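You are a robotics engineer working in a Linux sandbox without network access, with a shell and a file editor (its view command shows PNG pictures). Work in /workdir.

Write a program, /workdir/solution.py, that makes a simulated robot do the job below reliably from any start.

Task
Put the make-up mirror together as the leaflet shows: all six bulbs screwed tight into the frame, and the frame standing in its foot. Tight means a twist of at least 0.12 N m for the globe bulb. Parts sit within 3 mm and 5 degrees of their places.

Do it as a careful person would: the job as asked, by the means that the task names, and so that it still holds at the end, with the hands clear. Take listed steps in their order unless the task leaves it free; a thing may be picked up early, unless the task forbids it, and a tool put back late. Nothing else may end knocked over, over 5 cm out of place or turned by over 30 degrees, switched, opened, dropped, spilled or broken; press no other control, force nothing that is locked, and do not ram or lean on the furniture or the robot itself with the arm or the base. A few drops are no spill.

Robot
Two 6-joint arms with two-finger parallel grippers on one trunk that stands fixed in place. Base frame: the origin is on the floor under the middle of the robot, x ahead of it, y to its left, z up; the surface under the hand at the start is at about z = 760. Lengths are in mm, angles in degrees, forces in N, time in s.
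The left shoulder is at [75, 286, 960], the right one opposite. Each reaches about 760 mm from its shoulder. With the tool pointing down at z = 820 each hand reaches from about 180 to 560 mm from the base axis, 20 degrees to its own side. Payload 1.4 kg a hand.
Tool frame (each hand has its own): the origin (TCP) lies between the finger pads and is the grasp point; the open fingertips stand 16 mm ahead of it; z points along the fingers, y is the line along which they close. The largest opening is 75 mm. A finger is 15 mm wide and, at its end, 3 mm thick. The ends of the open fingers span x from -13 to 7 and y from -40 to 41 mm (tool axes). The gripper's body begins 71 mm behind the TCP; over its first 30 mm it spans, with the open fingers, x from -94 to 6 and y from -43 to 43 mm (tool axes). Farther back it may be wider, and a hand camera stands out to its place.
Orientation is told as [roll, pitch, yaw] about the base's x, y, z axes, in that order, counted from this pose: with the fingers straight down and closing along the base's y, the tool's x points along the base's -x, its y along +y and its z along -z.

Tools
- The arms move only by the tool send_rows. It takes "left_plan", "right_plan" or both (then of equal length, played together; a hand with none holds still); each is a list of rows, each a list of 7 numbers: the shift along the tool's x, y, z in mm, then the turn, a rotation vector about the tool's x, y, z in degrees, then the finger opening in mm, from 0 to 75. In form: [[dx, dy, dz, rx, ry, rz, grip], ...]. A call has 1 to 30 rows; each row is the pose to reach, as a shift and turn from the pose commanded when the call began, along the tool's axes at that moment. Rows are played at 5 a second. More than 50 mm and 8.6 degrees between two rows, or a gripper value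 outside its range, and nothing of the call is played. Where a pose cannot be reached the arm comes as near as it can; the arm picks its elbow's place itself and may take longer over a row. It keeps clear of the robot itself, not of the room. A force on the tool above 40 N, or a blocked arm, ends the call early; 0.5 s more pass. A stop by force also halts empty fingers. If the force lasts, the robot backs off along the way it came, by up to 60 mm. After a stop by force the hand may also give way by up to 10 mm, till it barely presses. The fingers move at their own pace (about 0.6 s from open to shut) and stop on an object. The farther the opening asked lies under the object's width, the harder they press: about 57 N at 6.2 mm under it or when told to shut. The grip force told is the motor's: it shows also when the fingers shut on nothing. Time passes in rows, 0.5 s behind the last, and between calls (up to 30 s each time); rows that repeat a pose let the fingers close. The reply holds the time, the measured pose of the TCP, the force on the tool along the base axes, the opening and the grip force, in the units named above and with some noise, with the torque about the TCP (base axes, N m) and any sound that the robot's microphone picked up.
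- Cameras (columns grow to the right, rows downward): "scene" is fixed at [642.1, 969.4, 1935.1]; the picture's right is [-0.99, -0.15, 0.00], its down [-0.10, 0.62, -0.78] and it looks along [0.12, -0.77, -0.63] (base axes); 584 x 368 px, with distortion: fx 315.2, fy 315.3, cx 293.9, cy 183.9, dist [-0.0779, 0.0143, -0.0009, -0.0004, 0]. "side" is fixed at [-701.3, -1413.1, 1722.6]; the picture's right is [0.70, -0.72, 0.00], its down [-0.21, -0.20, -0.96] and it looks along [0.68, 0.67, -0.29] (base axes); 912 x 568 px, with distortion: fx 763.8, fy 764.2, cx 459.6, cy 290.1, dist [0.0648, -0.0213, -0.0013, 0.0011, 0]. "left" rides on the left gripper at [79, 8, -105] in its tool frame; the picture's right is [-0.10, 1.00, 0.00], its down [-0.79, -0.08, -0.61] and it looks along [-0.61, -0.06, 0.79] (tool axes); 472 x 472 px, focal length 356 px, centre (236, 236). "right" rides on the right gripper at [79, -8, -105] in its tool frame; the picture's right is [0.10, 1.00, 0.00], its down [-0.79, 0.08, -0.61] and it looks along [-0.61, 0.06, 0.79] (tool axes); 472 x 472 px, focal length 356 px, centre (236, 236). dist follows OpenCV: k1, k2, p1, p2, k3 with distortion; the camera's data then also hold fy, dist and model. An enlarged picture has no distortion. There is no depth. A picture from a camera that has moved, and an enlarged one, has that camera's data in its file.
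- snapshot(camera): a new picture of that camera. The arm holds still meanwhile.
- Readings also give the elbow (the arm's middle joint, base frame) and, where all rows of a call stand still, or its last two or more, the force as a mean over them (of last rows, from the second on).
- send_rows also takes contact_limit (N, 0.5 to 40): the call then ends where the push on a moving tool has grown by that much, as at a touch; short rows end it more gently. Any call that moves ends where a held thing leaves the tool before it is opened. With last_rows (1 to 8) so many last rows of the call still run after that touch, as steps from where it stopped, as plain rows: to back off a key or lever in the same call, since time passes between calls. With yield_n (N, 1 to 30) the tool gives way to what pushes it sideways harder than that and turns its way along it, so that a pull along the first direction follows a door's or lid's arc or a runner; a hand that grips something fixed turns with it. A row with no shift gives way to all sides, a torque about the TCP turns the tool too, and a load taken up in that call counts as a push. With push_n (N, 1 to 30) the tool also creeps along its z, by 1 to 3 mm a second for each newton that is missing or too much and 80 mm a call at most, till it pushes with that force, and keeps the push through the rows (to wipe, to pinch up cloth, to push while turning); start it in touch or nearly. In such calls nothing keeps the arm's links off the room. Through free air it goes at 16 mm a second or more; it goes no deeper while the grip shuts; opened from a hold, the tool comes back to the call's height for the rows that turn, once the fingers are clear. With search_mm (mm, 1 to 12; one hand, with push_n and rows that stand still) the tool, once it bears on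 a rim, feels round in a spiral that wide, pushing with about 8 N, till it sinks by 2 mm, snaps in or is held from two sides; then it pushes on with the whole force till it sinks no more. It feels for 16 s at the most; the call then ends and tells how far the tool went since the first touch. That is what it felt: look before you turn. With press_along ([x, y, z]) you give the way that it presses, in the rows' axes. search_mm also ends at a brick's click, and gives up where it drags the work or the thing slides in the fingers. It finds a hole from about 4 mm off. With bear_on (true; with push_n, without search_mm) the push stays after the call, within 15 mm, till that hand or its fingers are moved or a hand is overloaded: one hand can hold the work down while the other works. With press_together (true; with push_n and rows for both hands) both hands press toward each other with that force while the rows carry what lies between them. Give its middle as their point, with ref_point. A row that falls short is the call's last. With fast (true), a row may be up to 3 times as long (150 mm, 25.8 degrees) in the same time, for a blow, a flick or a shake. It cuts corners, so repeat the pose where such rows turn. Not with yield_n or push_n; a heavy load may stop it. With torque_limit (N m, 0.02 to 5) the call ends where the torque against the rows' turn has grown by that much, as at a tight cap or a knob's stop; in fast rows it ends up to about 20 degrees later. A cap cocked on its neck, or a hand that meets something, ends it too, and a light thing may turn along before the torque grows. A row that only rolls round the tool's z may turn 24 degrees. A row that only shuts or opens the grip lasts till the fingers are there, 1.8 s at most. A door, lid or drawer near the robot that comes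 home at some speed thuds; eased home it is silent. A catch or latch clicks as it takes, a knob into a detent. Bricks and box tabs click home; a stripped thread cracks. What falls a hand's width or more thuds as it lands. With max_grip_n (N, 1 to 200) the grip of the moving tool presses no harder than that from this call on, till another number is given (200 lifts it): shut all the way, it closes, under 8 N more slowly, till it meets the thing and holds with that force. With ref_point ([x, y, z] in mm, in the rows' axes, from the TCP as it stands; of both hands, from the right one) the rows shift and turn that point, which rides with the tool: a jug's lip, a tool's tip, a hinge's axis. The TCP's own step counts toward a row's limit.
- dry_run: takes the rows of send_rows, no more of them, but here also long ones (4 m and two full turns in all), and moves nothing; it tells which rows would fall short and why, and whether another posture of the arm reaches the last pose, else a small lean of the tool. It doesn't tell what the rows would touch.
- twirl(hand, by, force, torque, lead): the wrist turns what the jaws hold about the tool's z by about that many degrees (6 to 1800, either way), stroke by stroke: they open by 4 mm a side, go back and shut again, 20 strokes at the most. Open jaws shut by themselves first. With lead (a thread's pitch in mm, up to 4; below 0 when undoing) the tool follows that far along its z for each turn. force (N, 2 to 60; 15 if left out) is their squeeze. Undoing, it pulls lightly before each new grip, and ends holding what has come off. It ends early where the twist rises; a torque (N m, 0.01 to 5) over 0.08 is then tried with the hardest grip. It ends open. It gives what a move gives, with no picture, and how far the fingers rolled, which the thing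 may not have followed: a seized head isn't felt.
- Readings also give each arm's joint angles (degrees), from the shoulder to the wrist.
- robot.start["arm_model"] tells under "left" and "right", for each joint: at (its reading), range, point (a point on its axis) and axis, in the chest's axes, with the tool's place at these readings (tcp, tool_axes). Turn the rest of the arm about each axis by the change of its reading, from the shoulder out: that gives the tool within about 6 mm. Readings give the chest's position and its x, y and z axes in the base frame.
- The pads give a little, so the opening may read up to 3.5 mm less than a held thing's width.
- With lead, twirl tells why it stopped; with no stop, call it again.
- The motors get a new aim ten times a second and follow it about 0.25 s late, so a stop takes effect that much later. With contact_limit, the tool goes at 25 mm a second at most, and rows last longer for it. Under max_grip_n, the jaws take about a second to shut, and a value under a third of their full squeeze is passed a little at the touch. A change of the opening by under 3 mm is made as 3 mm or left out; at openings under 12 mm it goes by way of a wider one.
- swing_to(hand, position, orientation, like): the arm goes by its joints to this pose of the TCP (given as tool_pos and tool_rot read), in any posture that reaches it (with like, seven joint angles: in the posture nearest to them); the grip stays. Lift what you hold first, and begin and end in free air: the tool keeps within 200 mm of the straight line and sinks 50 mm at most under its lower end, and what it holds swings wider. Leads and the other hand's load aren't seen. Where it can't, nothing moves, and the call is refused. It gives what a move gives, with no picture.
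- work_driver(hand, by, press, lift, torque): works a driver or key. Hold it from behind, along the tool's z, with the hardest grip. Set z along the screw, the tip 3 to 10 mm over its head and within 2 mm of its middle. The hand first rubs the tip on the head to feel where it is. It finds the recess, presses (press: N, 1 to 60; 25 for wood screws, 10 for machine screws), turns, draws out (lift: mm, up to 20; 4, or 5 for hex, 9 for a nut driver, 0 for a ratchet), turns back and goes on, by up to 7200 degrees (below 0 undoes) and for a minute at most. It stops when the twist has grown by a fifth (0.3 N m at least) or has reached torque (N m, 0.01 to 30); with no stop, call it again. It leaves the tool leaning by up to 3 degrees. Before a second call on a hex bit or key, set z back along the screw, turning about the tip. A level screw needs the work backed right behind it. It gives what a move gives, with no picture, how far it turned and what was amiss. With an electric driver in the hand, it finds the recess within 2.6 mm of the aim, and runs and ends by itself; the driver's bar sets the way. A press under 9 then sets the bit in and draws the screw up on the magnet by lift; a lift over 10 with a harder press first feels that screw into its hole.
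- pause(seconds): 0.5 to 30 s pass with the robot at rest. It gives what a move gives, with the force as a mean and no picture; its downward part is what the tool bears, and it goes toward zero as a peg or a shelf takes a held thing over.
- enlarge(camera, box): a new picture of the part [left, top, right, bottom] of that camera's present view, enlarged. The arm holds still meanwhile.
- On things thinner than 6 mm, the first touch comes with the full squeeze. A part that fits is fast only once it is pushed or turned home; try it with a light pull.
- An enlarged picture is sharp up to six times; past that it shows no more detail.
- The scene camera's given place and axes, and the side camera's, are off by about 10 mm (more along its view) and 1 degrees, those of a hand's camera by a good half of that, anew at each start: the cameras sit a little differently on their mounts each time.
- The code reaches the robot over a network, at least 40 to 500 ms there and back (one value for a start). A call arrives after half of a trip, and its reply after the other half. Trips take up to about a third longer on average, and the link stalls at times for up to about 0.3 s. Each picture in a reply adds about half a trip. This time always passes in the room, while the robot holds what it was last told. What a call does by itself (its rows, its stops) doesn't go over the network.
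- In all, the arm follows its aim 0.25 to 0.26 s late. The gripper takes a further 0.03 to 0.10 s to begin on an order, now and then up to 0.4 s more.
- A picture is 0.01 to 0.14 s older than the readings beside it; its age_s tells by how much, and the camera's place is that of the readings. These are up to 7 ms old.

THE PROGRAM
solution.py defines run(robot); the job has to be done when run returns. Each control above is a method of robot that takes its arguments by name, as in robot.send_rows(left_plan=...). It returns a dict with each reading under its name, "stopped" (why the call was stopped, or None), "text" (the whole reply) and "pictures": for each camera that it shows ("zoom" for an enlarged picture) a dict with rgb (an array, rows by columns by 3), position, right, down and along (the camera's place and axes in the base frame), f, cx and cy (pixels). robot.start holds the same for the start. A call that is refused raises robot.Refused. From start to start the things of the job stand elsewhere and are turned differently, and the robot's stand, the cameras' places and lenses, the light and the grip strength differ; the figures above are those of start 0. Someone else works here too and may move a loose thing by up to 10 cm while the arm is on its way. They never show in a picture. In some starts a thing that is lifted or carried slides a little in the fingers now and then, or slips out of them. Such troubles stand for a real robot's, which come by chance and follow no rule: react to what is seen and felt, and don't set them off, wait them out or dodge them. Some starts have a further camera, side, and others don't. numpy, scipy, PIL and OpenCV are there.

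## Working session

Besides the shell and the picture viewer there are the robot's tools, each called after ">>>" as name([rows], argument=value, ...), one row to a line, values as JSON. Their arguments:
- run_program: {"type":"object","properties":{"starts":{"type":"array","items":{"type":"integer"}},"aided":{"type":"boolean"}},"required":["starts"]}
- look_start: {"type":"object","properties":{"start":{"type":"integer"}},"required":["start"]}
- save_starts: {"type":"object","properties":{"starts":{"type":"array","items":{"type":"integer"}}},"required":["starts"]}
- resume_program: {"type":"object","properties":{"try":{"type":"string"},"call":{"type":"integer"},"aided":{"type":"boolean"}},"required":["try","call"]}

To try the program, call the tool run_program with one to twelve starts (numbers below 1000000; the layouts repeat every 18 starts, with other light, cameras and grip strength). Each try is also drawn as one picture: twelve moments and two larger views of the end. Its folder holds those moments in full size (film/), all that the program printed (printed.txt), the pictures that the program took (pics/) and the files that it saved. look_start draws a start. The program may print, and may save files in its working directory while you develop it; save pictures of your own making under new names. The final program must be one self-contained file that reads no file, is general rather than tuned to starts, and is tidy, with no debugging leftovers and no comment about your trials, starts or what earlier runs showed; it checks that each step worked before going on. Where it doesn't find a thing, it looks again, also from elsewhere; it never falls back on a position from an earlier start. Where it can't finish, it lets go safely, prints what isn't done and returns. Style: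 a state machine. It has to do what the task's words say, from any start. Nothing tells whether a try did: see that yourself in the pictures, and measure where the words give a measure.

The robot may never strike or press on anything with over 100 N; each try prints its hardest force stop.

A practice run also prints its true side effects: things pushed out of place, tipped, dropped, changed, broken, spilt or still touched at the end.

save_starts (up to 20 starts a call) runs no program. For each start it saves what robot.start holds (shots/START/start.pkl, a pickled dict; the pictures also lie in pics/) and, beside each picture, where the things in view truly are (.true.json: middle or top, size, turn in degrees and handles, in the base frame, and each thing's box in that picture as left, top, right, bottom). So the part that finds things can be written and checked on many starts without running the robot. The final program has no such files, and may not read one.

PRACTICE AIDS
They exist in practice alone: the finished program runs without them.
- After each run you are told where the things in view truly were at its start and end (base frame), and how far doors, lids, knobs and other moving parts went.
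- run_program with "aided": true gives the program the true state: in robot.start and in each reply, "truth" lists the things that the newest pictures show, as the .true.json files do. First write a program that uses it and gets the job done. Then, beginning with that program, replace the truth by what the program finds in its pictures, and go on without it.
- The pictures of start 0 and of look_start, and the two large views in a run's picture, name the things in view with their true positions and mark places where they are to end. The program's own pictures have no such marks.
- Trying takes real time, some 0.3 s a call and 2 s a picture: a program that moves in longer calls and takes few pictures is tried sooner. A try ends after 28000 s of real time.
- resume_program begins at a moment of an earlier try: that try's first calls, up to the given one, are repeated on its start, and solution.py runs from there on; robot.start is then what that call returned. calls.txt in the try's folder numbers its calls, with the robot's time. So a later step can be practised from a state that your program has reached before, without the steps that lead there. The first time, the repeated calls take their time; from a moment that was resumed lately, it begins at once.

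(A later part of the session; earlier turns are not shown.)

View /workdir/tmp/a.png

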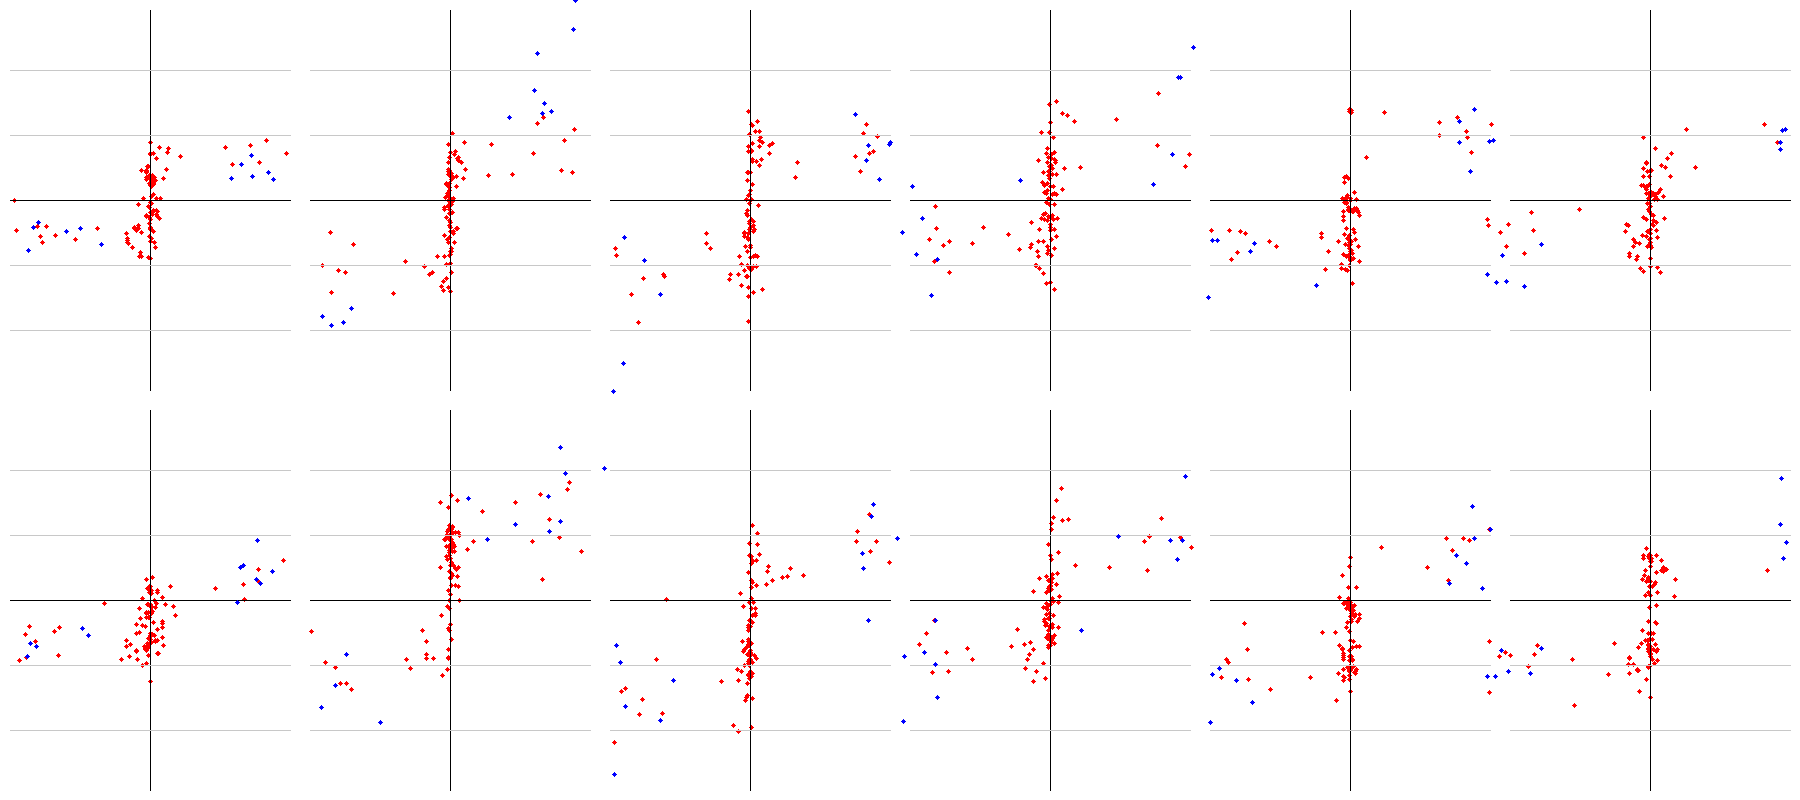

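```bash
cd /workdir && ls -la . dev runs && cat dev/kin.py dev/vis.py
```

```text
.:
total 64
drwxr-xr-x  9 agent agent  4096 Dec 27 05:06 .
drwxr-xr-x 22 root  root   4096 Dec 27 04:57 ..
drwxr-xr-x  2 agent agent  4096 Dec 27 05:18 __pycache__
drwxr-xr-x  2 agent agent  4096 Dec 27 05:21 dev
drwxr-xr-x  2 agent agent  4096 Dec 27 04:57 pics
drwxr-xr-x  8 agent agent  4096 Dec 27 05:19 runs
drwxr-xr-x 20 agent agent  4096 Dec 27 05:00 shots
-rw-r--r--  1 agent agent 22523 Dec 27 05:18 solution.py
drwxr-xr-x  3 agent agent  4096 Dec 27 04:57 start0
drwxr-xr-x  2 agent agent  4096 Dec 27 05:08 tmp

dev:
total 88
drwxr-xr-x 2 agent agent  4096 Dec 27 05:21 .
drwxr-xr-x 9 agent agent  4096 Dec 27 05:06 ..
-rw-r--r-- 1 agent agent  2719 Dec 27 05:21 an1.py
-rw-r--r-- 1 agent agent  7154 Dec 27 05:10 ba.py
-rw-r--r-- 1 agent agent  1418 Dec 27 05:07 e1.py
-rw-r--r-- 1 agent agent  1076 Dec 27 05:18 e2.py
-rw-r--r-- 1 agent agent  4164 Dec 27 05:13 fing.py
-rw-r--r-- 1 agent agent  2993 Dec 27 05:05 kin.py
-rwxr-xr-x 1 agent agent    93 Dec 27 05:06 mk.sh
-rw-r--r-- 1 agent agent  1750 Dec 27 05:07 mock.py
-rw-r--r-- 1 agent agent   813 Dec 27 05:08 sheet.py
-rw-r--r-- 1 agent agent  1298 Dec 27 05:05 t_kin.py
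-rw-r--r-- 1 agent agent  1693 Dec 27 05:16 t_vis.py
-rw-r--r-- 1 agent agent 12553 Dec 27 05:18 vis.py
-rw-r--r-- 1 agent agent  2317 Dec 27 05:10 vis0.py
-rw-r--r-- 1 agent agent  3596 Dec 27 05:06 xlib.py
-rw-r--r-- 1 agent agent  2305 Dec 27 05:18 xlib2.py

runs:
total 32
drwxr-xr-x 8 agent agent 4096 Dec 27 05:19 .
drwxr-xr-x 9 agent agent 4096 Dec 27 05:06 ..
drwxr-xr-x 3 agent agent 4096 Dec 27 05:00 002_start17
drwxr-xr-x 4 agent agent 4096 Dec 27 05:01 003_start14
drwxr-xr-x 4 agent agent 4096 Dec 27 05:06 004_start0
drwxr-xr-x 4 agent agent 4096 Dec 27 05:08 005_start0
drwxr-xr-x 4 agent agent 4096 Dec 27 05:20 006_start0
drwxr-xr-x 4 agent agent 4096 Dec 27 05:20 006_start7
import numpy as np
from scipy.spatial.transform import Rotation

X, Y, Z = np.eye(3)
DOWN = np.diag([-1.0, 1.0, -1.0])           # tool axes (columns) with the fingers straight down
SHOULDER = {'left': np.array([60.0, 300.0, 960.0]), 'right': np.array([60.0, -300.0, 960.0])}
JOINT_LOW = np.array([-148.0, -88.0, 2.0, -88.0, 2.0, -118.0])
JOINT_HIGH = np.array([173.0, 118.0, 175.0, 88.0, 178.0, 118.0])


def unit(v):
    v = np.asarray(v, float)
    return v / np.linalg.norm(v)


def rot(axis, degrees):
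    return Rotation.from_rotvec(unit(axis) * np.radians(degrees)).as_matrix()


def rotvec(R):
    return np.degrees(Rotation.from_matrix(R).as_rotvec())


def from_rotvec(v):
    return Rotation.from_rotvec(np.radians(v)).as_matrix()


def pose(R=None, p=None):
    T = np.eye(4)
    if R is not None:
        T[:3, :3] = R
    if p is not None:
        T[:3, 3] = p
    return T


def inv(T):
    return pose(T[:3, :3].T, -T[:3, :3].T @ T[:3, 3])


def apply(T, p):
    return np.asarray(p, float) @ T[:3, :3].T + T[:3, 3]


def mirror_signs(hand):
    return np.array([-1, 1, 1, 1, -1, -1.0]) if hand == 'left' else np.ones(6)


def links(hand, q):
    """Frames of the six joints and of the tool for the joint readings q."""
    a = (np.asarray(q, float) - [0, 0, 90, 0, 90, 0]) * mirror_signs(hand)
    T, frames = pose(p=SHOULDER[hand]), []
    offsets = [(0, 0, 0), (20, 0, 0), (0, 0, 264), (245, 0, 60), (74, 0, 0), (0, 0, 0)]
    for offset, axis, angle in zip(offsets, (Z, Y, Y, Y, -Z, X), a):
        T = T @ pose(rot(axis, angle), offset)
        frames.append(T)
    frames.append(T @ pose(np.column_stack([-Z, Y, X]), (166.3, 0, -44)))
    return frames


def joints(hand, T):
    """Joint readings that give the tool pose T, or None where it is out of reach."""
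    R = T[:3, :3]
    wrist = apply(T, (-44, 0, -166.3)) - SHOULDER[hand]
    yaw = np.arctan2(wrist[1], wrist[0])
    flat = rot(Z, -np.degrees(yaw))
    z = flat @ R[:, 2]
    pitch = np.arctan2(-z[2], z[0])
    if pitch < -np.pi / 2:
        pitch += 2 * np.pi
    side = -np.arcsin(np.clip(z[1], -1, 1))
    r = np.hypot(wrist[0], wrist[1]) - 20 - 74 * np.cos(pitch)
    h = wrist[2] + 74 * np.sin(pitch)
    reach, fore = np.hypot(r, h), np.hypot(245, 60)
    c = (reach ** 2 - 264 ** 2 - fore ** 2) / (2 * 264 * fore)
    if abs(c) > 1:
        return None
    bend = np.arccos(c)
    q2 = np.arctan2(r, h) - np.arctan2(fore * np.sin(bend), 264 + fore * np.cos(bend))
    q3 = bend - np.arctan2(245, 60)
    x = (rot(Y, np.degrees(pitch)) @ rot(-Z, np.degrees(side))).T @ flat @ R[:, 0]
    roll = np.arctan2(x[1], -x[2])
    return np.degrees([yaw, q2, q3, pitch - q2 - q3, side, roll]) * mirror_signs(hand) + [0, 0, 90, 0, 90, 0]


def margin(hand, T):
    """Degrees left to the nearest joint limit at the tool pose T; negative where it is out of reach."""
    q = joints(hand, T)
    if q is None:
        return -99.0
    return float(min((q - JOINT_LOW).min(), (JOINT_HIGH - q).min(), q[2] - 25))
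import cv2
from scipy.ndimage import map_coordinates

# ---------------------------------------------------------------- pictures

def colour(name, rgb):
    """How pink, warm or light a colour is, scaled so that the kit's edges make a step of about 1."""
    r, g, b = rgb[..., 0], rgb[..., 1], rgb[..., 2]
    total = r + g + b + 30
    if name == 'pink':
        return (r + b - 2 * g) / total / 0.15
    if name == 'warm':
        return (r - b) / total / 0.18
    return np.log(total) / 0.7


class View:
    """One picture; points are given in its camera's axes (right, down, along)."""

    def __init__(self, picture):
        self.rgb = cv2.GaussianBlur(np.asarray(picture['rgb'], np.float32), (0, 0), 0.7)
        self.f, self.c = float(picture['f']), np.array([picture['cx'], picture['cy']], float) - 0.5
        axes = np.column_stack([picture[k] for k in ('right', 'down', 'along')])
        self.told = pose(Rotation.from_matrix(axes).as_matrix(), picture['position'])
        self.size = np.array(self.rgb.shape[1::-1])
        self.hidden = np.zeros(self.rgb.shape[:2], np.uint8)

    def project(self, p):
        p = np.asarray(p, float)
        return p[..., :2] / np.maximum(p[..., 2:], 1.0) * self.f + self.c

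    def ray(self, uv):
        uv = np.asarray(uv, float)
        d = np.concatenate([(uv - self.c) / self.f, np.ones(uv.shape[:-1] + (1,))], -1)
        return d / np.linalg.norm(d, axis=-1, keepdims=True)

    def sample(self, uv):
        at = [uv[..., 1], uv[..., 0]]
        return np.stack([map_coordinates(self.rgb[..., k], at, order=1, mode='nearest') for k in range(3)], -1)

    def lookup(self, image, uv):
        ij = np.clip(np.round(uv).astype(int), 0, self.size - 1)
        return image[ij[..., 1], ij[..., 0]]

    def shows(self, uv):
        inside = ((uv > 3) & (uv < self.size - 4)).all(-1)
        return inside & (self.lookup(self.hidden, uv) == 0)

    def hide(self, points):
        """Marks the convex hull of these points as covered by something else."""
        hull = cv2.convexHull(np.clip(self.project(points), -9000, 9000).astype(np.int32))
        cv2.fillConvexPoly(self.hidden, hull, 1)
        cv2.polylines(self.hidden, [hull], True, 1, 7)


# ---------------------------------------------------------------- edge models

class Edges:
    """Points on a thing's edges, with outward normal and tangent. Where the wall between a
    point and its twin at the back faces the camera, the twin makes the outline."""

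    def __init__(self, front, back, normal, tangent, channel, sign):
        self.front, self.back, self.normal, self.tangent = front, back, normal, tangent
        self.channel, self.sign = np.broadcast_to(channel, len(front)), np.broadcast_to(sign, len(front))

    def __add__(self, other):
        return Edges(*[np.concatenate([a, b]) for a, b in zip(vars(self).values(), vars(other).values())])

    def only(self, keep):
        return Edges(*[a[keep] for a in vars(self).values()])

    def seen_from(self, eye):
        wall = ((eye - self.front) * self.normal).sum(1) > 0
        return np.where(wall[:, None], self.back, self.front), self.normal, self.tangent


def prism(centre, half, radius, axis, front, back, channel, sign, step=4.0):
    """Edges of a rounded rectangle drawn out along an axis; sign tells whether the channel is
    higher (1) or lower (-1) inside it."""
    points, normals = [], []
    for k in range(4):
        n = np.array([np.cos(k * np.pi / 2), np.sin(k * np.pi / 2)])
        t = np.array([-n[1], n[0]])
        out, along = half[k % 2], half[1 - k % 2] - radius
        count = int(2 * along / step)
        for s in (np.arange(count) + 0.5) / max(count, 1) * 2 - 1:
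            points.append(n * out + t * s * along)
            normals.append(n)
        count = int(radius * np.pi / 2 / step + 0.5)
        for a in (np.arange(count) + 0.5) / max(count, 1) * np.pi / 2:
            m = n * np.cos(a) + t * np.sin(a)
            points.append(n * (out - radius) + t * along + m * radius)
            normals.append(m)
    points, normals = np.array(points) + centre, np.insert(normals, axis, 0, 1)
    return Edges(np.insert(points, axis, front, 1), np.insert(points, axis, back, 1), normals,
                 np.cross(np.eye(3)[axis], normals), channel, sign)


def image_edges(view, model, C):
    """The model's points in the camera's axes and in the picture, with their normals there."""
    points, normal, tangent = model.seen_from(inv(C)[:3, 3])
    P = apply(C, points)
    uv = view.project(P)
    t = view.project(P + 0.1 * tangent @ C[:3, :3].T) - uv
    n = np.column_stack([-t[:, 1], t[:, 0]]) / (np.linalg.norm(t, axis=1, keepdims=True) + 1e-12)
    n *= np.sign(((view.project(P + 0.1 * normal @ C[:3, :3].T) - uv) * n).sum(1))[:, None]
    return P, uv, n


def step_strength(model, inner, outer):
    """How well pairs of colours fit the inside and outside of the model's edges."""
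    strength = np.zeros(inner.shape[:-1])
    for name in set(model.channel):
        m = model.channel == name
        if name == 'any':
            strength[m] = np.linalg.norm(inner[m] - outer[m], axis=-1) / 90
        else:
            strength[m] = colour(name, inner[m]) - colour(name, outer[m])
    return strength * model.sign.reshape((-1,) + (1,) * (strength.ndim - 1))


def find_edges(view, model, uv, n, reach):
    """Offsets along the normals n to the nearest fitting edge, and which of them were found."""
    s = np.arange(-reach - 5, reach + 5.01, 0.5)
    profile = view.sample(uv[:, None] + n[:, None] * s[None, :, None])
    strength = step_strength(model, profile[:, 5:-15], profile[:, 15:-5])
    k = np.argmax(np.minimum(strength, 1.3 + 0.1 * strength) * (1 - 0.5 * (s[10:-10] / reach) ** 2), 1)
    i = np.arange(len(k))
    change = profile[i, k + 5] - profile[i, k + 15]
    window = (profile[i[:, None], k[:, None] + np.arange(4, 17)] * change[:, None]).sum(-1)
    slope = window[:, :-2] - window[:, 2:]
    j = np.clip(np.argmax(slope, 1), 1, 9)
    a, b, c = slope[i, j - 1], slope[i, j], slope[i, j + 1]
    offset = s[k + 5 + j] + 0.5 * np.clip(0.5 * (a - c) / np.minimum(a - 2 * b + c, -1e-6), -1, 1)
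    found = (strength[i, k] > 0.22) & (b >= a) & (b >= c) & view.shows(uv + n * offset[:, None])
    return offset, found


class Fit:
    """A model's pose C in the camera's axes; share of its visible edge points that the picture
    bears out, their count, and the covariance of turn (degrees) and shift (mm)."""

    def __init__(self, C, share, count, covariance):
        self.C, self.share, self.count, self.covariance = C, share, count, covariance


def refine(views, model, C, reaches=(10, 7, 5, 3, 2), spread=(8, 30), expected=None):
    """Fits the model's pose to the edges in pictures taken from one place."""
    expected = C if expected is None else expected
    prior = np.diag(1 / np.repeat(np.asarray(spread, float), 3) ** 2)
    for reach in reaches:
        rows, offsets, visible = [], [], 0
        for view in views:
            P, uv, n = image_edges(view, model, C)
            offset, found = find_edges(view, model, uv, n, reach)
            shown = view.shows(uv) & (P[:, 2] > 20)
            g = np.column_stack([n, -(n * P[:, :2]).sum(1) / P[:, 2]]) * view.f / P[:, 2:]
            rows.append(np.hstack([np.cross(P - C[:3, 3], g) * np.pi / 180, g])[found & shown])
            offsets.append(offset[found & shown])
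            visible += shown.sum()
        J, r = np.vstack(rows), np.concatenate(offsets)
        back = np.concatenate([rotvec(expected[:3, :3] @ C[:3, :3].T), expected[:3, 3] - C[:3, 3]])
        x = np.zeros(6)
        for scale in (1, 0.6, 0.4, 0.3, 0.3):
            w = 1 / (1 + ((r - J @ x) / (scale * reach)) ** 2) ** 2
            H = J.T @ (J * w[:, None]) + prior
            x = np.linalg.solve(H, J.T @ (w * r) + prior @ back)
        C = pose(from_rotvec(x[:3]) @ C[:3, :3], C[:3, 3] + x[3:])
    count = int((abs(r - J @ x) < 1.2).sum())
    return Fit(C, count / max(visible, 1), count, np.linalg.inv(H))


def edge_score(view, model, C, shifts, gap=3):
    """How well the model's outline, moved by each of the shifts in the picture, meets edges."""
    _, uv, n = image_edges(view, model, C)
    score = np.zeros(len(shifts))
    for name in set(model.channel):
        m = model.channel == name
        image = cv2.GaussianBlur(colour(name, view.rgb), (0, 0), gap / 2)
        at = uv[m] + shifts[:, None]
        step = (view.lookup(image, at - gap * n[m]) - view.lookup(image, at + gap * n[m])) * model.sign[m]
        score += ((np.clip(step, -0.1, 0.5) - 0.1) * view.shows(at)).sum(1)
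    return score


def locate(view, model, C, pixels=45, rolls=(-6, -3, 0, 3, 6)):
    """Finds a model whose pose in the camera's axes is known roughly."""
    grid = np.arange(-pixels, pixels + 1, 3.0)
    shifts = np.stack(np.meshgrid(grid, grid), -1).reshape(-1, 2)
    sparse = model.only(np.arange(len(model.front)) % 2 == 0)
    starts = []
    for roll in rolls:
        turned = pose(rot(C[:3, 3], roll)) @ C
        score = edge_score(view, sparse, turned, shifts)
        middle = np.clip(image_edges(view, sparse, turned)[1].mean(0), 0, view.size)
        swing = np.cross(view.ray(middle), view.ray(middle + shifts[score.argmax()]))
        starts.append((score.max(), pose(from_rotvec(np.degrees(swing))) @ turned))
    starts.sort(key=lambda s: -s[0])
    return max((refine([view], model, C0, expected=C) for _, C0 in starts[:2]), key=lambda fit: fit.count)


# ---------------------------------------------------------------- the kit

TABLE_Z, BOARD_Z = 760.0, 769.0
FOOT_HEIGHT = 32.0
FACE_X, MOUTH_X, TONGUE_END = -8.0, -21.0, -150.0
SOCKETS = [np.array([MOUTH_X, y, z]) for z in (-70.0, 0.0, 70.0) for y in (68.0, -68.0)]
GLOBE, CAP_END = 17.0, 34.0


def frame_edges():
    """The frame in its own axes: x into the sockets, z from the tongue to the top."""
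    plate = prism((0, 0), (90, 105), 17, 0, -7.2, 7.2, 'pink', 1)
    tongue = prism((0, -135.5), (24.8, 15), 0, 0, -5.4, 5.4, 'pink', 1)
    edges = (plate.only((plate.normal[:, 2] > -0.5) | (abs(plate.front[:, 1]) > 36))
             + tongue.only(tongue.normal[:, 2] < 0.5)
             + prism((0, 0), (47.5, 91.3), 0, 0, -8.1, -8.1, 'pink', -1))
    for _, y, z in SOCKETS:
        edges += prism((y, z), (11.1, 11.1), 11.1, 0, MOUTH_X, FACE_X, 'pink', -1)
        edges += prism((y, z), (6.6, 6.6), 6.6, 0, MOUTH_X, MOUTH_X, 'light', -1, step=3)
    return edges


def foot_edges():
    """The foot, with its origin under the middle of the slot, which runs along y."""
    return (prism((0, 0), (45, 70), 0, 2, FOOT_HEIGHT - 0.5, 0.5, 'pink', 1, step=3)
            + prism((0, 0), (6.4, 25.4), 0, 2, FOOT_HEIGHT - 1, FOOT_HEIGHT - 1, 'light', -1, step=2))


def tray_edges():
    edges = prism((0, 0), (63.2, 93), 0, 2, 18, 0, 'warm', -1)
    for x in (-34.6, 34.6):
        for y in (-64, 0, 64):
            edges += prism((x, y), (6.6, 6.6), 6.6, 2, 18, 18, 'light', -1, step=2.5)
    return edges


def finger_edges(opening):
    """The outline of both fingers' ends as the hand's camera sees it, in the tool's axes."""
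    corners = np.array([[-43.2, 1.5, -26], [-8.2, -0.2, 14.4], [3.5, 0.4, 17], [5, 2.6, 16.3], [4.9, 7.6, -11]])
    outward = np.array([[-0.5, -1, 0.5], [0, -1, 0.3], [0.5, 0, 1], [0.2, 1, 0.2]])
    points, normals, tangents = [], [], []
    for side in ([1, 1, 1], [1, -1, 1]):
        for a, b, n, count in zip(corners, corners[1:], outward, (24, 6, 3, 18)):
            for t in np.arange(1, count + 1) / (count + 1):
                points.append((a + (b - a) * t + [0, opening / 2, 0]) * side)
                normals.append(n * side)
                tangents.append(unit(b - a) * side)
    return Edges(np.array(points), np.array(points), np.array(normals), np.array(tangents), 'light', -1)


FRAME, FOOT, TRAY = frame_edges(), foot_edges(), tray_edges()


def fit_fingers(view, opening, C):
    """The tool's true pose in the camera's axes, from the fingers in the picture; C is the told one."""
    model = finger_edges(opening)
    grid = np.arange(-36, 36.1, 2.0)
    shifts = np.stack(np.meshgrid(grid, grid), -1).reshape(-1, 2)
    starts = []
    for depth in range(104, 162, 2):
        moved = pose(C[:3, :3], (0, 0, depth))
        score = edge_score(view, model, moved, shifts, gap=2)
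        shift = shifts[score.argmax()] * moved[2, 3] / view.f
        starts.append((score.max(), pose(p=(*shift, 0)) @ moved))
    return refine([view], model, max(starts, key=lambda s: s[0])[1], (5, 4, 3, 2, 2), (0.4, 30), C)
```

```bash
cd /workdir && cat dev/xlib.py dev/xlib2.py dev/e2.py dev/mk.sh dev/mock.py dev/sheet.py dev/t_vis.py
```

```text
# experiment helpers
import pickle, cv2, time
np.set_printoptions(precision=2,suppress=True,linewidth=200)
class Rig:
    def __init__(s, robot):
        s.r=robot; s.last=dict(robot.start); s.log=[]; s.npic=0
        s.cmd={h:s.read(h) for h in ('left','right')}
        s.grip={h:float(np.clip(robot.start[h+'_opening'],0,75)) for h in s.cmd}
        s.truth=robot.start.get('truth')
    def read(s,h):
        return pose(Rotation.from_euler('xyz',s.last[h+'_tool_rot'],degrees=True).as_matrix()@DOWN,s.last[h+'_tool_pos'])
    def q(s,h): return np.delete(s.last[h+'_joint angles'],2)
    def call(s,name,**kw):
        r=getattr(s.r,name)(**kw)
        s.last.update({k:v for k,v in r.items() if k!='pictures'})
        if 'truth' in r: s.truth=r['truth']
        e={k:v for k,v in s.last.items() if k not in('pictures','arm_model')}
        e['call']=name; e['kw']=kw; e['cmd']={h:s.cmd[h].copy() for h in s.cmd}
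        e['pics']={c:{k:v for k,v in p.items() if k!='rgb'} for c,p in r['pictures'].items()}
        if r['pictures']: s.npic+=1; e['npic']=s.npic
        s.log.append(e)
        return r
    def save(s):
        pickle.dump(s.log,open('log.pkl','wb'))
    def rows(s,h,poses,grip=None,**kw):
        if grip is not None: s.grip[h]=grip
        for i in range(0,len(poses),30):
            part=poses[i:i+30]; Ci=inv(s.cmd[h])
            plan=[[*map(float,(Ci@T)[:3,3]),*map(float,rotvec((Ci@T)[:3,:3])),float(s.grip[h])] for T in part]
            s.cmd[h]=part[-1].copy()
            r=s.call('send_rows',**{h+'_plan':plan},**kw)
            if r['stopped']:
                print('STOP',h,r['stopped']); s.cmd[h]=s.read(h); return r
        return r
    def line(s,A,B,step=30,turn=7,hold=0):
        d=B[:3,3]-A[:3,3]; w=rotvec(B[:3,:3]@A[:3,:3].T)
        n=max(1,int(np.ceil(max(np.linalg.norm(d)/step,np.linalg.norm(w)/turn))))
        return [pose(from_rotvec(w*k/n)@A[:3,:3],A[:3,3]+d*k/n) for k in range(1,n+1)]+[B]*hold
    def go(s,h,T,grip=None,step=30,turn=7,hold=1,**kw):
        if margin(h,T)<0: print('UNREACHABLE',h,joints(h,T))
        return s.rows(h,s.line(s.cmd[h],T,step,turn,hold),grip,**kw)
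    def jgo(s,h,T,grip=None,hold=1,**kw):
        a=joints(h,s.cmd[h]); b=joints(h,T)
        n=1
        while True:
            P=[links(h,a+(b-a)*k/n)[-1] for k in range(n+1)]
            if all(np.linalg.norm(p[:3,3]-q[:3,3])<35 and np.linalg.norm(rotvec(p[:3,:3].T@q[:3,:3]))<8 for p,q in zip(P,P[1:])): break
            n+=1
        return s.rows(h,P[1:]+[T]*hold,grip,**kw)
    def shut(s,h,g,**kw):
        return s.rows(h,[s.cmd[h]],g,**kw)
    def snap(s,c):
        return s.call('snapshot',camera=c)['pictures'][c]
    def zoom(s,c,box):
        return s.call('enlarge',camera=c,box=[int(b) for b in box])['pictures']['zoom']
    def zoom_at(s,c,p,size):
        k=s.r.start['pictures'][c] if c in s.r.start['pictures'] else s.snap(c)
        d=np.array(p)-k['position']; z=d@k['along']
        u=k['cx']+k['f']*(d@k['right'])/z; v=k['cy']+k['f']*(d@k['down'])/z; r=k['f']*size/z/2
        return s.zoom(c,[u-r*1.58,v-r,u+r*1.58,v+r])
    def show(s,h,tag=''):
        M=s.read(h);C=s.cmd[h]
        print(f"{tag} #{len(s.log)} t={s.last['time_s']} {h} pos",M[:3,3],'err',M[:3,3]-C[:3,3],rotvec(M[:3,:3]@C[:3,:3].T),'F',s.last[h+'_ft_force'],'M',s.last[h+'_moment'],'open',s.last[h+'_opening'],s.last[h+'_grasp_force'],'q',s.q(h))
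    def thing(s,name): return [t for t in s.truth if name in t['name']]
def down(p,yaw=0,tilt=0): return pose(rot(Z,yaw)@rot(Y,-tilt)@DOWN,p)
def run(robot):
    g=Rig(robot)
    try: main(g)
    finally: g.save()
def aim(h,target,dist,yaw,tilt,row=110,mar=4):
    while tilt<80:
        R=rot(Z,yaw)@rot(Y,-tilt)@DOWN
        a=np.radians(37.7)+np.arctan((row-236)/356)
        p=np.array(target)-R@(np.array([79,0,-105])+dist*np.array([-np.sin(a),0,np.cos(a)]))
        if margin(h,pose(R,p))>mar: return pose(R,p)
        tilt+=3
def hide_hand(v,eye,opening):
    for s in(1,-1):
        P=np.array([[-8,0,16],[5,0,17],[5,3,17],[6,8,-11],[6,0,-71],[-94,0,-71],[6,32,-60],[-94,8,-71]],float)
        P[:,1]=(P[:,1]+opening/2)*s
        v.hide(apply(eye,P[[0,1,2,3,4,5]])); v.hide(apply(eye,P[[0,3,4,5,6,7]]))
    v.hide(apply(eye,[[x,y,z] for x in(-94,4) for y in(-70,70) for z in(-62,-75)]))
class Rig2(Rig):
    def __init__(s,robot):
        super().__init__(robot)
        s.eye={};s.warp={}
        for h in('left','right'):
            v=View(s.snap(h)); f=fit_fingers(v,s.last[h+'_opening'],inv(v.told)@s.read(h)); s.eye[h]=f.C; s.warp[h]=np.eye(4)
            print('eye',h,f.share,f.C[:3,3])
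    def tool(s,h): return s.warp[h]@s.read(h)
    def cam(s,h): return s.tool(h)@inv(s.eye[h])
    def view(s,h):
        v=View(s.snap(h)); hide_hand(v,s.eye[h],s.last[h+'_opening']); return v
    def mark(s,h,M,W,v=None,coarse=True):
        v=v or s.view(h); C=inv(s.cam(h))@W
        f=locate(v,M,C) if coarse else refine([v],M,C)
        s.warp[h]=W@inv(f.C)@s.eye[h]@inv(s.read(h))
        s.log[-1].update(true=s.tool(h),hand=h,share=f.share,count=f.count,cov=f.covariance)
        print(f'  mark {h} {f.share:.2f} {f.count}',s.tool(h)[:3,3]-s.read(h)[:3,3],rotvec(s.warp[h][:3,:3]))
        return f
    def to(s,h,T,j=False,**kw): return (s.jgo if j else s.go)(h,inv(s.warp[h])@T,**kw)
    def settle(s,h,T,tol=.7,n=4,gain=1,**kw):
        for i in range(n):
            M=s.tool(h); d=T[:3,3]-M[:3,3]; w=rotvec(T[:3,:3]@M[:3,:3].T)
            print('   settle',d,w,s.last[h+'_ft_force'])
            if np.linalg.norm(d)<tol and np.linalg.norm(w)<tol: break
            Wi=s.warp[h][:3,:3].T;C=s.cmd[h]
            s.go(h,pose(from_rotvec(Wi@w*gain)@C[:3,:3],C[:3,3]+Wi@d*gain),**kw)
    def bye(s): pickle.dump({'eye':s.eye,'warp':s.warp,'cmd':s.cmd,'grip':s.grip},open('state.pkl','wb'))
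LYING=np.column_stack([-Z,X,-Y])
def run(robot):
    g=Rig2(robot)
    try: main(g)
    finally: g.save(); g.bye()
def main(g):
    tr=g.r.start['truth']
    fr=np.array([t for t in tr if 'frame' in t['name']][0]['centre']); B=fr+[0,238,0]
    WF=pose(LYING,(fr[0],fr[1]-22.5,812)); WO=pose(None,(B[0]+60,B[1],769))
    rng=np.random.default_rng(1)
    h='right'
    for i in range(14):
        T=aim(h,WF[:3,3],rng.uniform(250,330),rng.uniform(-80,80),rng.uniform(0,35),row=130)
        if T is None: continue
        g.jgo(h,T,hold=1); g.mark(h,FRAME,WF)
        if i<4: g.settle(h,g.warp[h]@T,tol=.4,n=5); g.mark(h,FRAME,WF)
    T=g.cmd[h].copy()
    for ax in(X,Y,Z):
        for k in list(range(1,7))+list(range(5,-7,-1))+list(range(-5,1)):
            g.rows(h,[pose(T[:3,:3],T[:3,3]+ax*k)]); print('step',ax,k,g.read(h)[:3,3]-T[:3,3],g.last[h+'_ft_force'])
            if abs(k) in(6,3): g.mark(h,FRAME,WF,coarse=False)
    g.jgo(h,down([300,-400,1000]))
    h='left'
    for i in range(12):
        T=aim(h,WO[:3,3]+[0,0,20],rng.uniform(240,300),rng.uniform(-80,30),rng.uniform(0,45),row=110)
        if T is None or T[2,3]<880: continue
        g.jgo(h,T,hold=1); g.mark(h,FOOT,WO)
#!/bin/bash
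cd /workdir/dev; cat "$@" > ../solution.py; python3 -m py_compile ../solution.py
import sys,pickle,json,runpy,os
from kin import *
class Mock:
    class Refused(Exception): pass
    def __init__(s,n):
        s.start=pickle.load(open(f'/workdir/shots/{n}/start.pkl','rb'))
        seen={}
        for c in s.start['pictures']:
            for t in json.load(open(f'/workdir/shots/{n}/pics/000_{c}.true.json'))['things']: seen[(t['name'],tuple(t['centre']))]=t
        s.start['truth']=list(seen.values())
        s.st={k:v for k,v in s.start.items() if k!='arm_model'}
        s.T={h:pose(Rotation.from_euler('xyz',s.st[h+'_tool_rot'],degrees=True).as_matrix()@DOWN,s.st[h+'_tool_pos']) for h in('left','right')}
    def rep(s,pics={}):
        for h,T in s.T.items():
            s.st[h+'_tool_pos']=list(T[:3,3]); s.st[h+'_tool_rot']=list(Rotation.from_matrix(T[:3,:3]@DOWN.T).as_euler('xyz',degrees=True))
            q=joints(h,T)
            if q is not None: s.st[h+'_joint angles']=list(np.insert(q,2,0))
        return {**s.st,'pictures':pics}
    def send_rows(s,left_plan=None,right_plan=None,**kw):
        for h,pl in(('left',left_plan),('right',right_plan)):
            if pl:
                assert len(pl)<=30
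                T0=s.T[h]
                for r in pl:
                    T=T0@pose(from_rotvec(r[3:6]),r[:3])
                    if margin(h,T)<0: print('MOCK unreachable',h,T[:3,3],joints(h,T))
                    s.T[h]=T; s.st[h+'_opening']=r[6]
        return s.rep()
    def snapshot(s,camera): return s.rep({camera:s.start['pictures'][camera]})
    def enlarge(s,camera,box): return s.rep({'zoom':s.start['pictures'][camera]})
    def pause(s,**k): return s.rep()
    def twirl(s,**k): return s.rep()
os.chdir('/workdir/tmp')
runpy.run_path('/workdir/solution.py')['run'](Mock(int(sys.argv[1])))
import sys,cv2,numpy as np,os
def sheet(files,out,cols=3,size=None):
    ims=[cv2.imread(f) if isinstance(f,str) else f for f in files]
    if size: ims=[cv2.resize(i,(size,int(i.shape[0]*size/i.shape[1])),interpolation=cv2.INTER_AREA if i.shape[1]>size else cv2.INTER_CUBIC) for i in ims]
    for i,f in zip(ims,files):
        if isinstance(f,str): cv2.putText(i,os.path.basename(f)[:-4],(3,14),0,0.5,(0,255,255),1)
    H=max(i.shape[0] for i in ims);W=max(i.shape[1] for i in ims)
    ims=[np.pad(i,((0,H-i.shape[0]),(0,W-i.shape[1]),(0,0))) for i in ims]
    while len(ims)%cols: ims.append(np.zeros_like(ims[0]))
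    cv2.imwrite(out,np.vstack([np.hstack(ims[i:i+cols]) for i in range(0,len(ims),cols)]))
if __name__=='__main__':
    sheet(sys.argv[3:],'/workdir/tmp/a.png',int(sys.argv[1]),int(sys.argv[2]))
from kin import *
exec(open('vis.py').read())
import json,glob,pickle,time
np.set_printoptions(precision=2,suppress=True,linewidth=200)
def load(f):
    d=json.load(open(f[:-4]+'.json')); d['rgb']=cv2.imread(f)[:,:,::-1]; return View(d)
def toolpose(d,h): return pose(Rotation.from_euler('xyz',d[h+'_tool_rot'],degrees=True).as_matrix()@DOWN,d[h+'_tool_pos'])
def draw(v,M,C,k=2):
    im=cv2.resize(v.rgb.astype(np.uint8)[:,:,::-1],None,fx=k,fy=k,interpolation=cv2.INTER_CUBIC)
    _,uv,n=image_edges(v,M,C); off,ok=find_edges(v,M,uv,n,2); ok&=abs(off)<1.2
    for p,o,s in zip(uv,ok,v.shows(uv)): cv2.circle(im,tuple(np.clip((p*k+(k-1)/2)*8,-1e5,1e5).astype(int)),10,(0,255,0) if o else (0,0,255) if s else (255,0,0),-1,cv2.LINE_AA,3)
    return im
if __name__=='__main__':
    for s in range(18):
        d=pickle.load(open(f'../shots/{s}/start.pkl','rb'))
        o=''
        for h in('left','right'):
            v=View(d['pictures'][h]);C=inv(v.told)@toolpose(d,h)
            f=fit_fingers(v,d[h+'_opening'],C)
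            o+=f'{inv(C)[:3,3].round(0)} {f.C[:3,3]-C[:3,3]} {rotvec(f.C[:3,:3]@C[:3,:3].T)} {f.share:.2f} | '
        print(s,o)
    L=lambda *ns:[load(glob.glob(f'../runs/005_start0/pics/{n:03d}_*.png')[0]) for n in ns]
    for vs,M,W in((L(2,4,7,9,11,14),FRAME,pose(np.column_stack([-Z,X,-Y]),(415,-308-22.5,812))),(L(16,20,50,53),FOOT,pose(None,(475,-70,769))),(L(38,40,43,45,47),TRAY,pose(None,(415,160,769)))):
        for v in vs:
            t=time.time();f=locate(v,M,inv(v.told)@W);T=W@inv(f.C);k=[0,0,131]
            print(f'{f.share:.2f}',f.count,rotvec(T[:3,:3]@v.told[:3,:3].T),apply(T,k)-apply(v.told,k),np.sqrt(np.diag(f.covariance)),round(time.time()-t,2))
```

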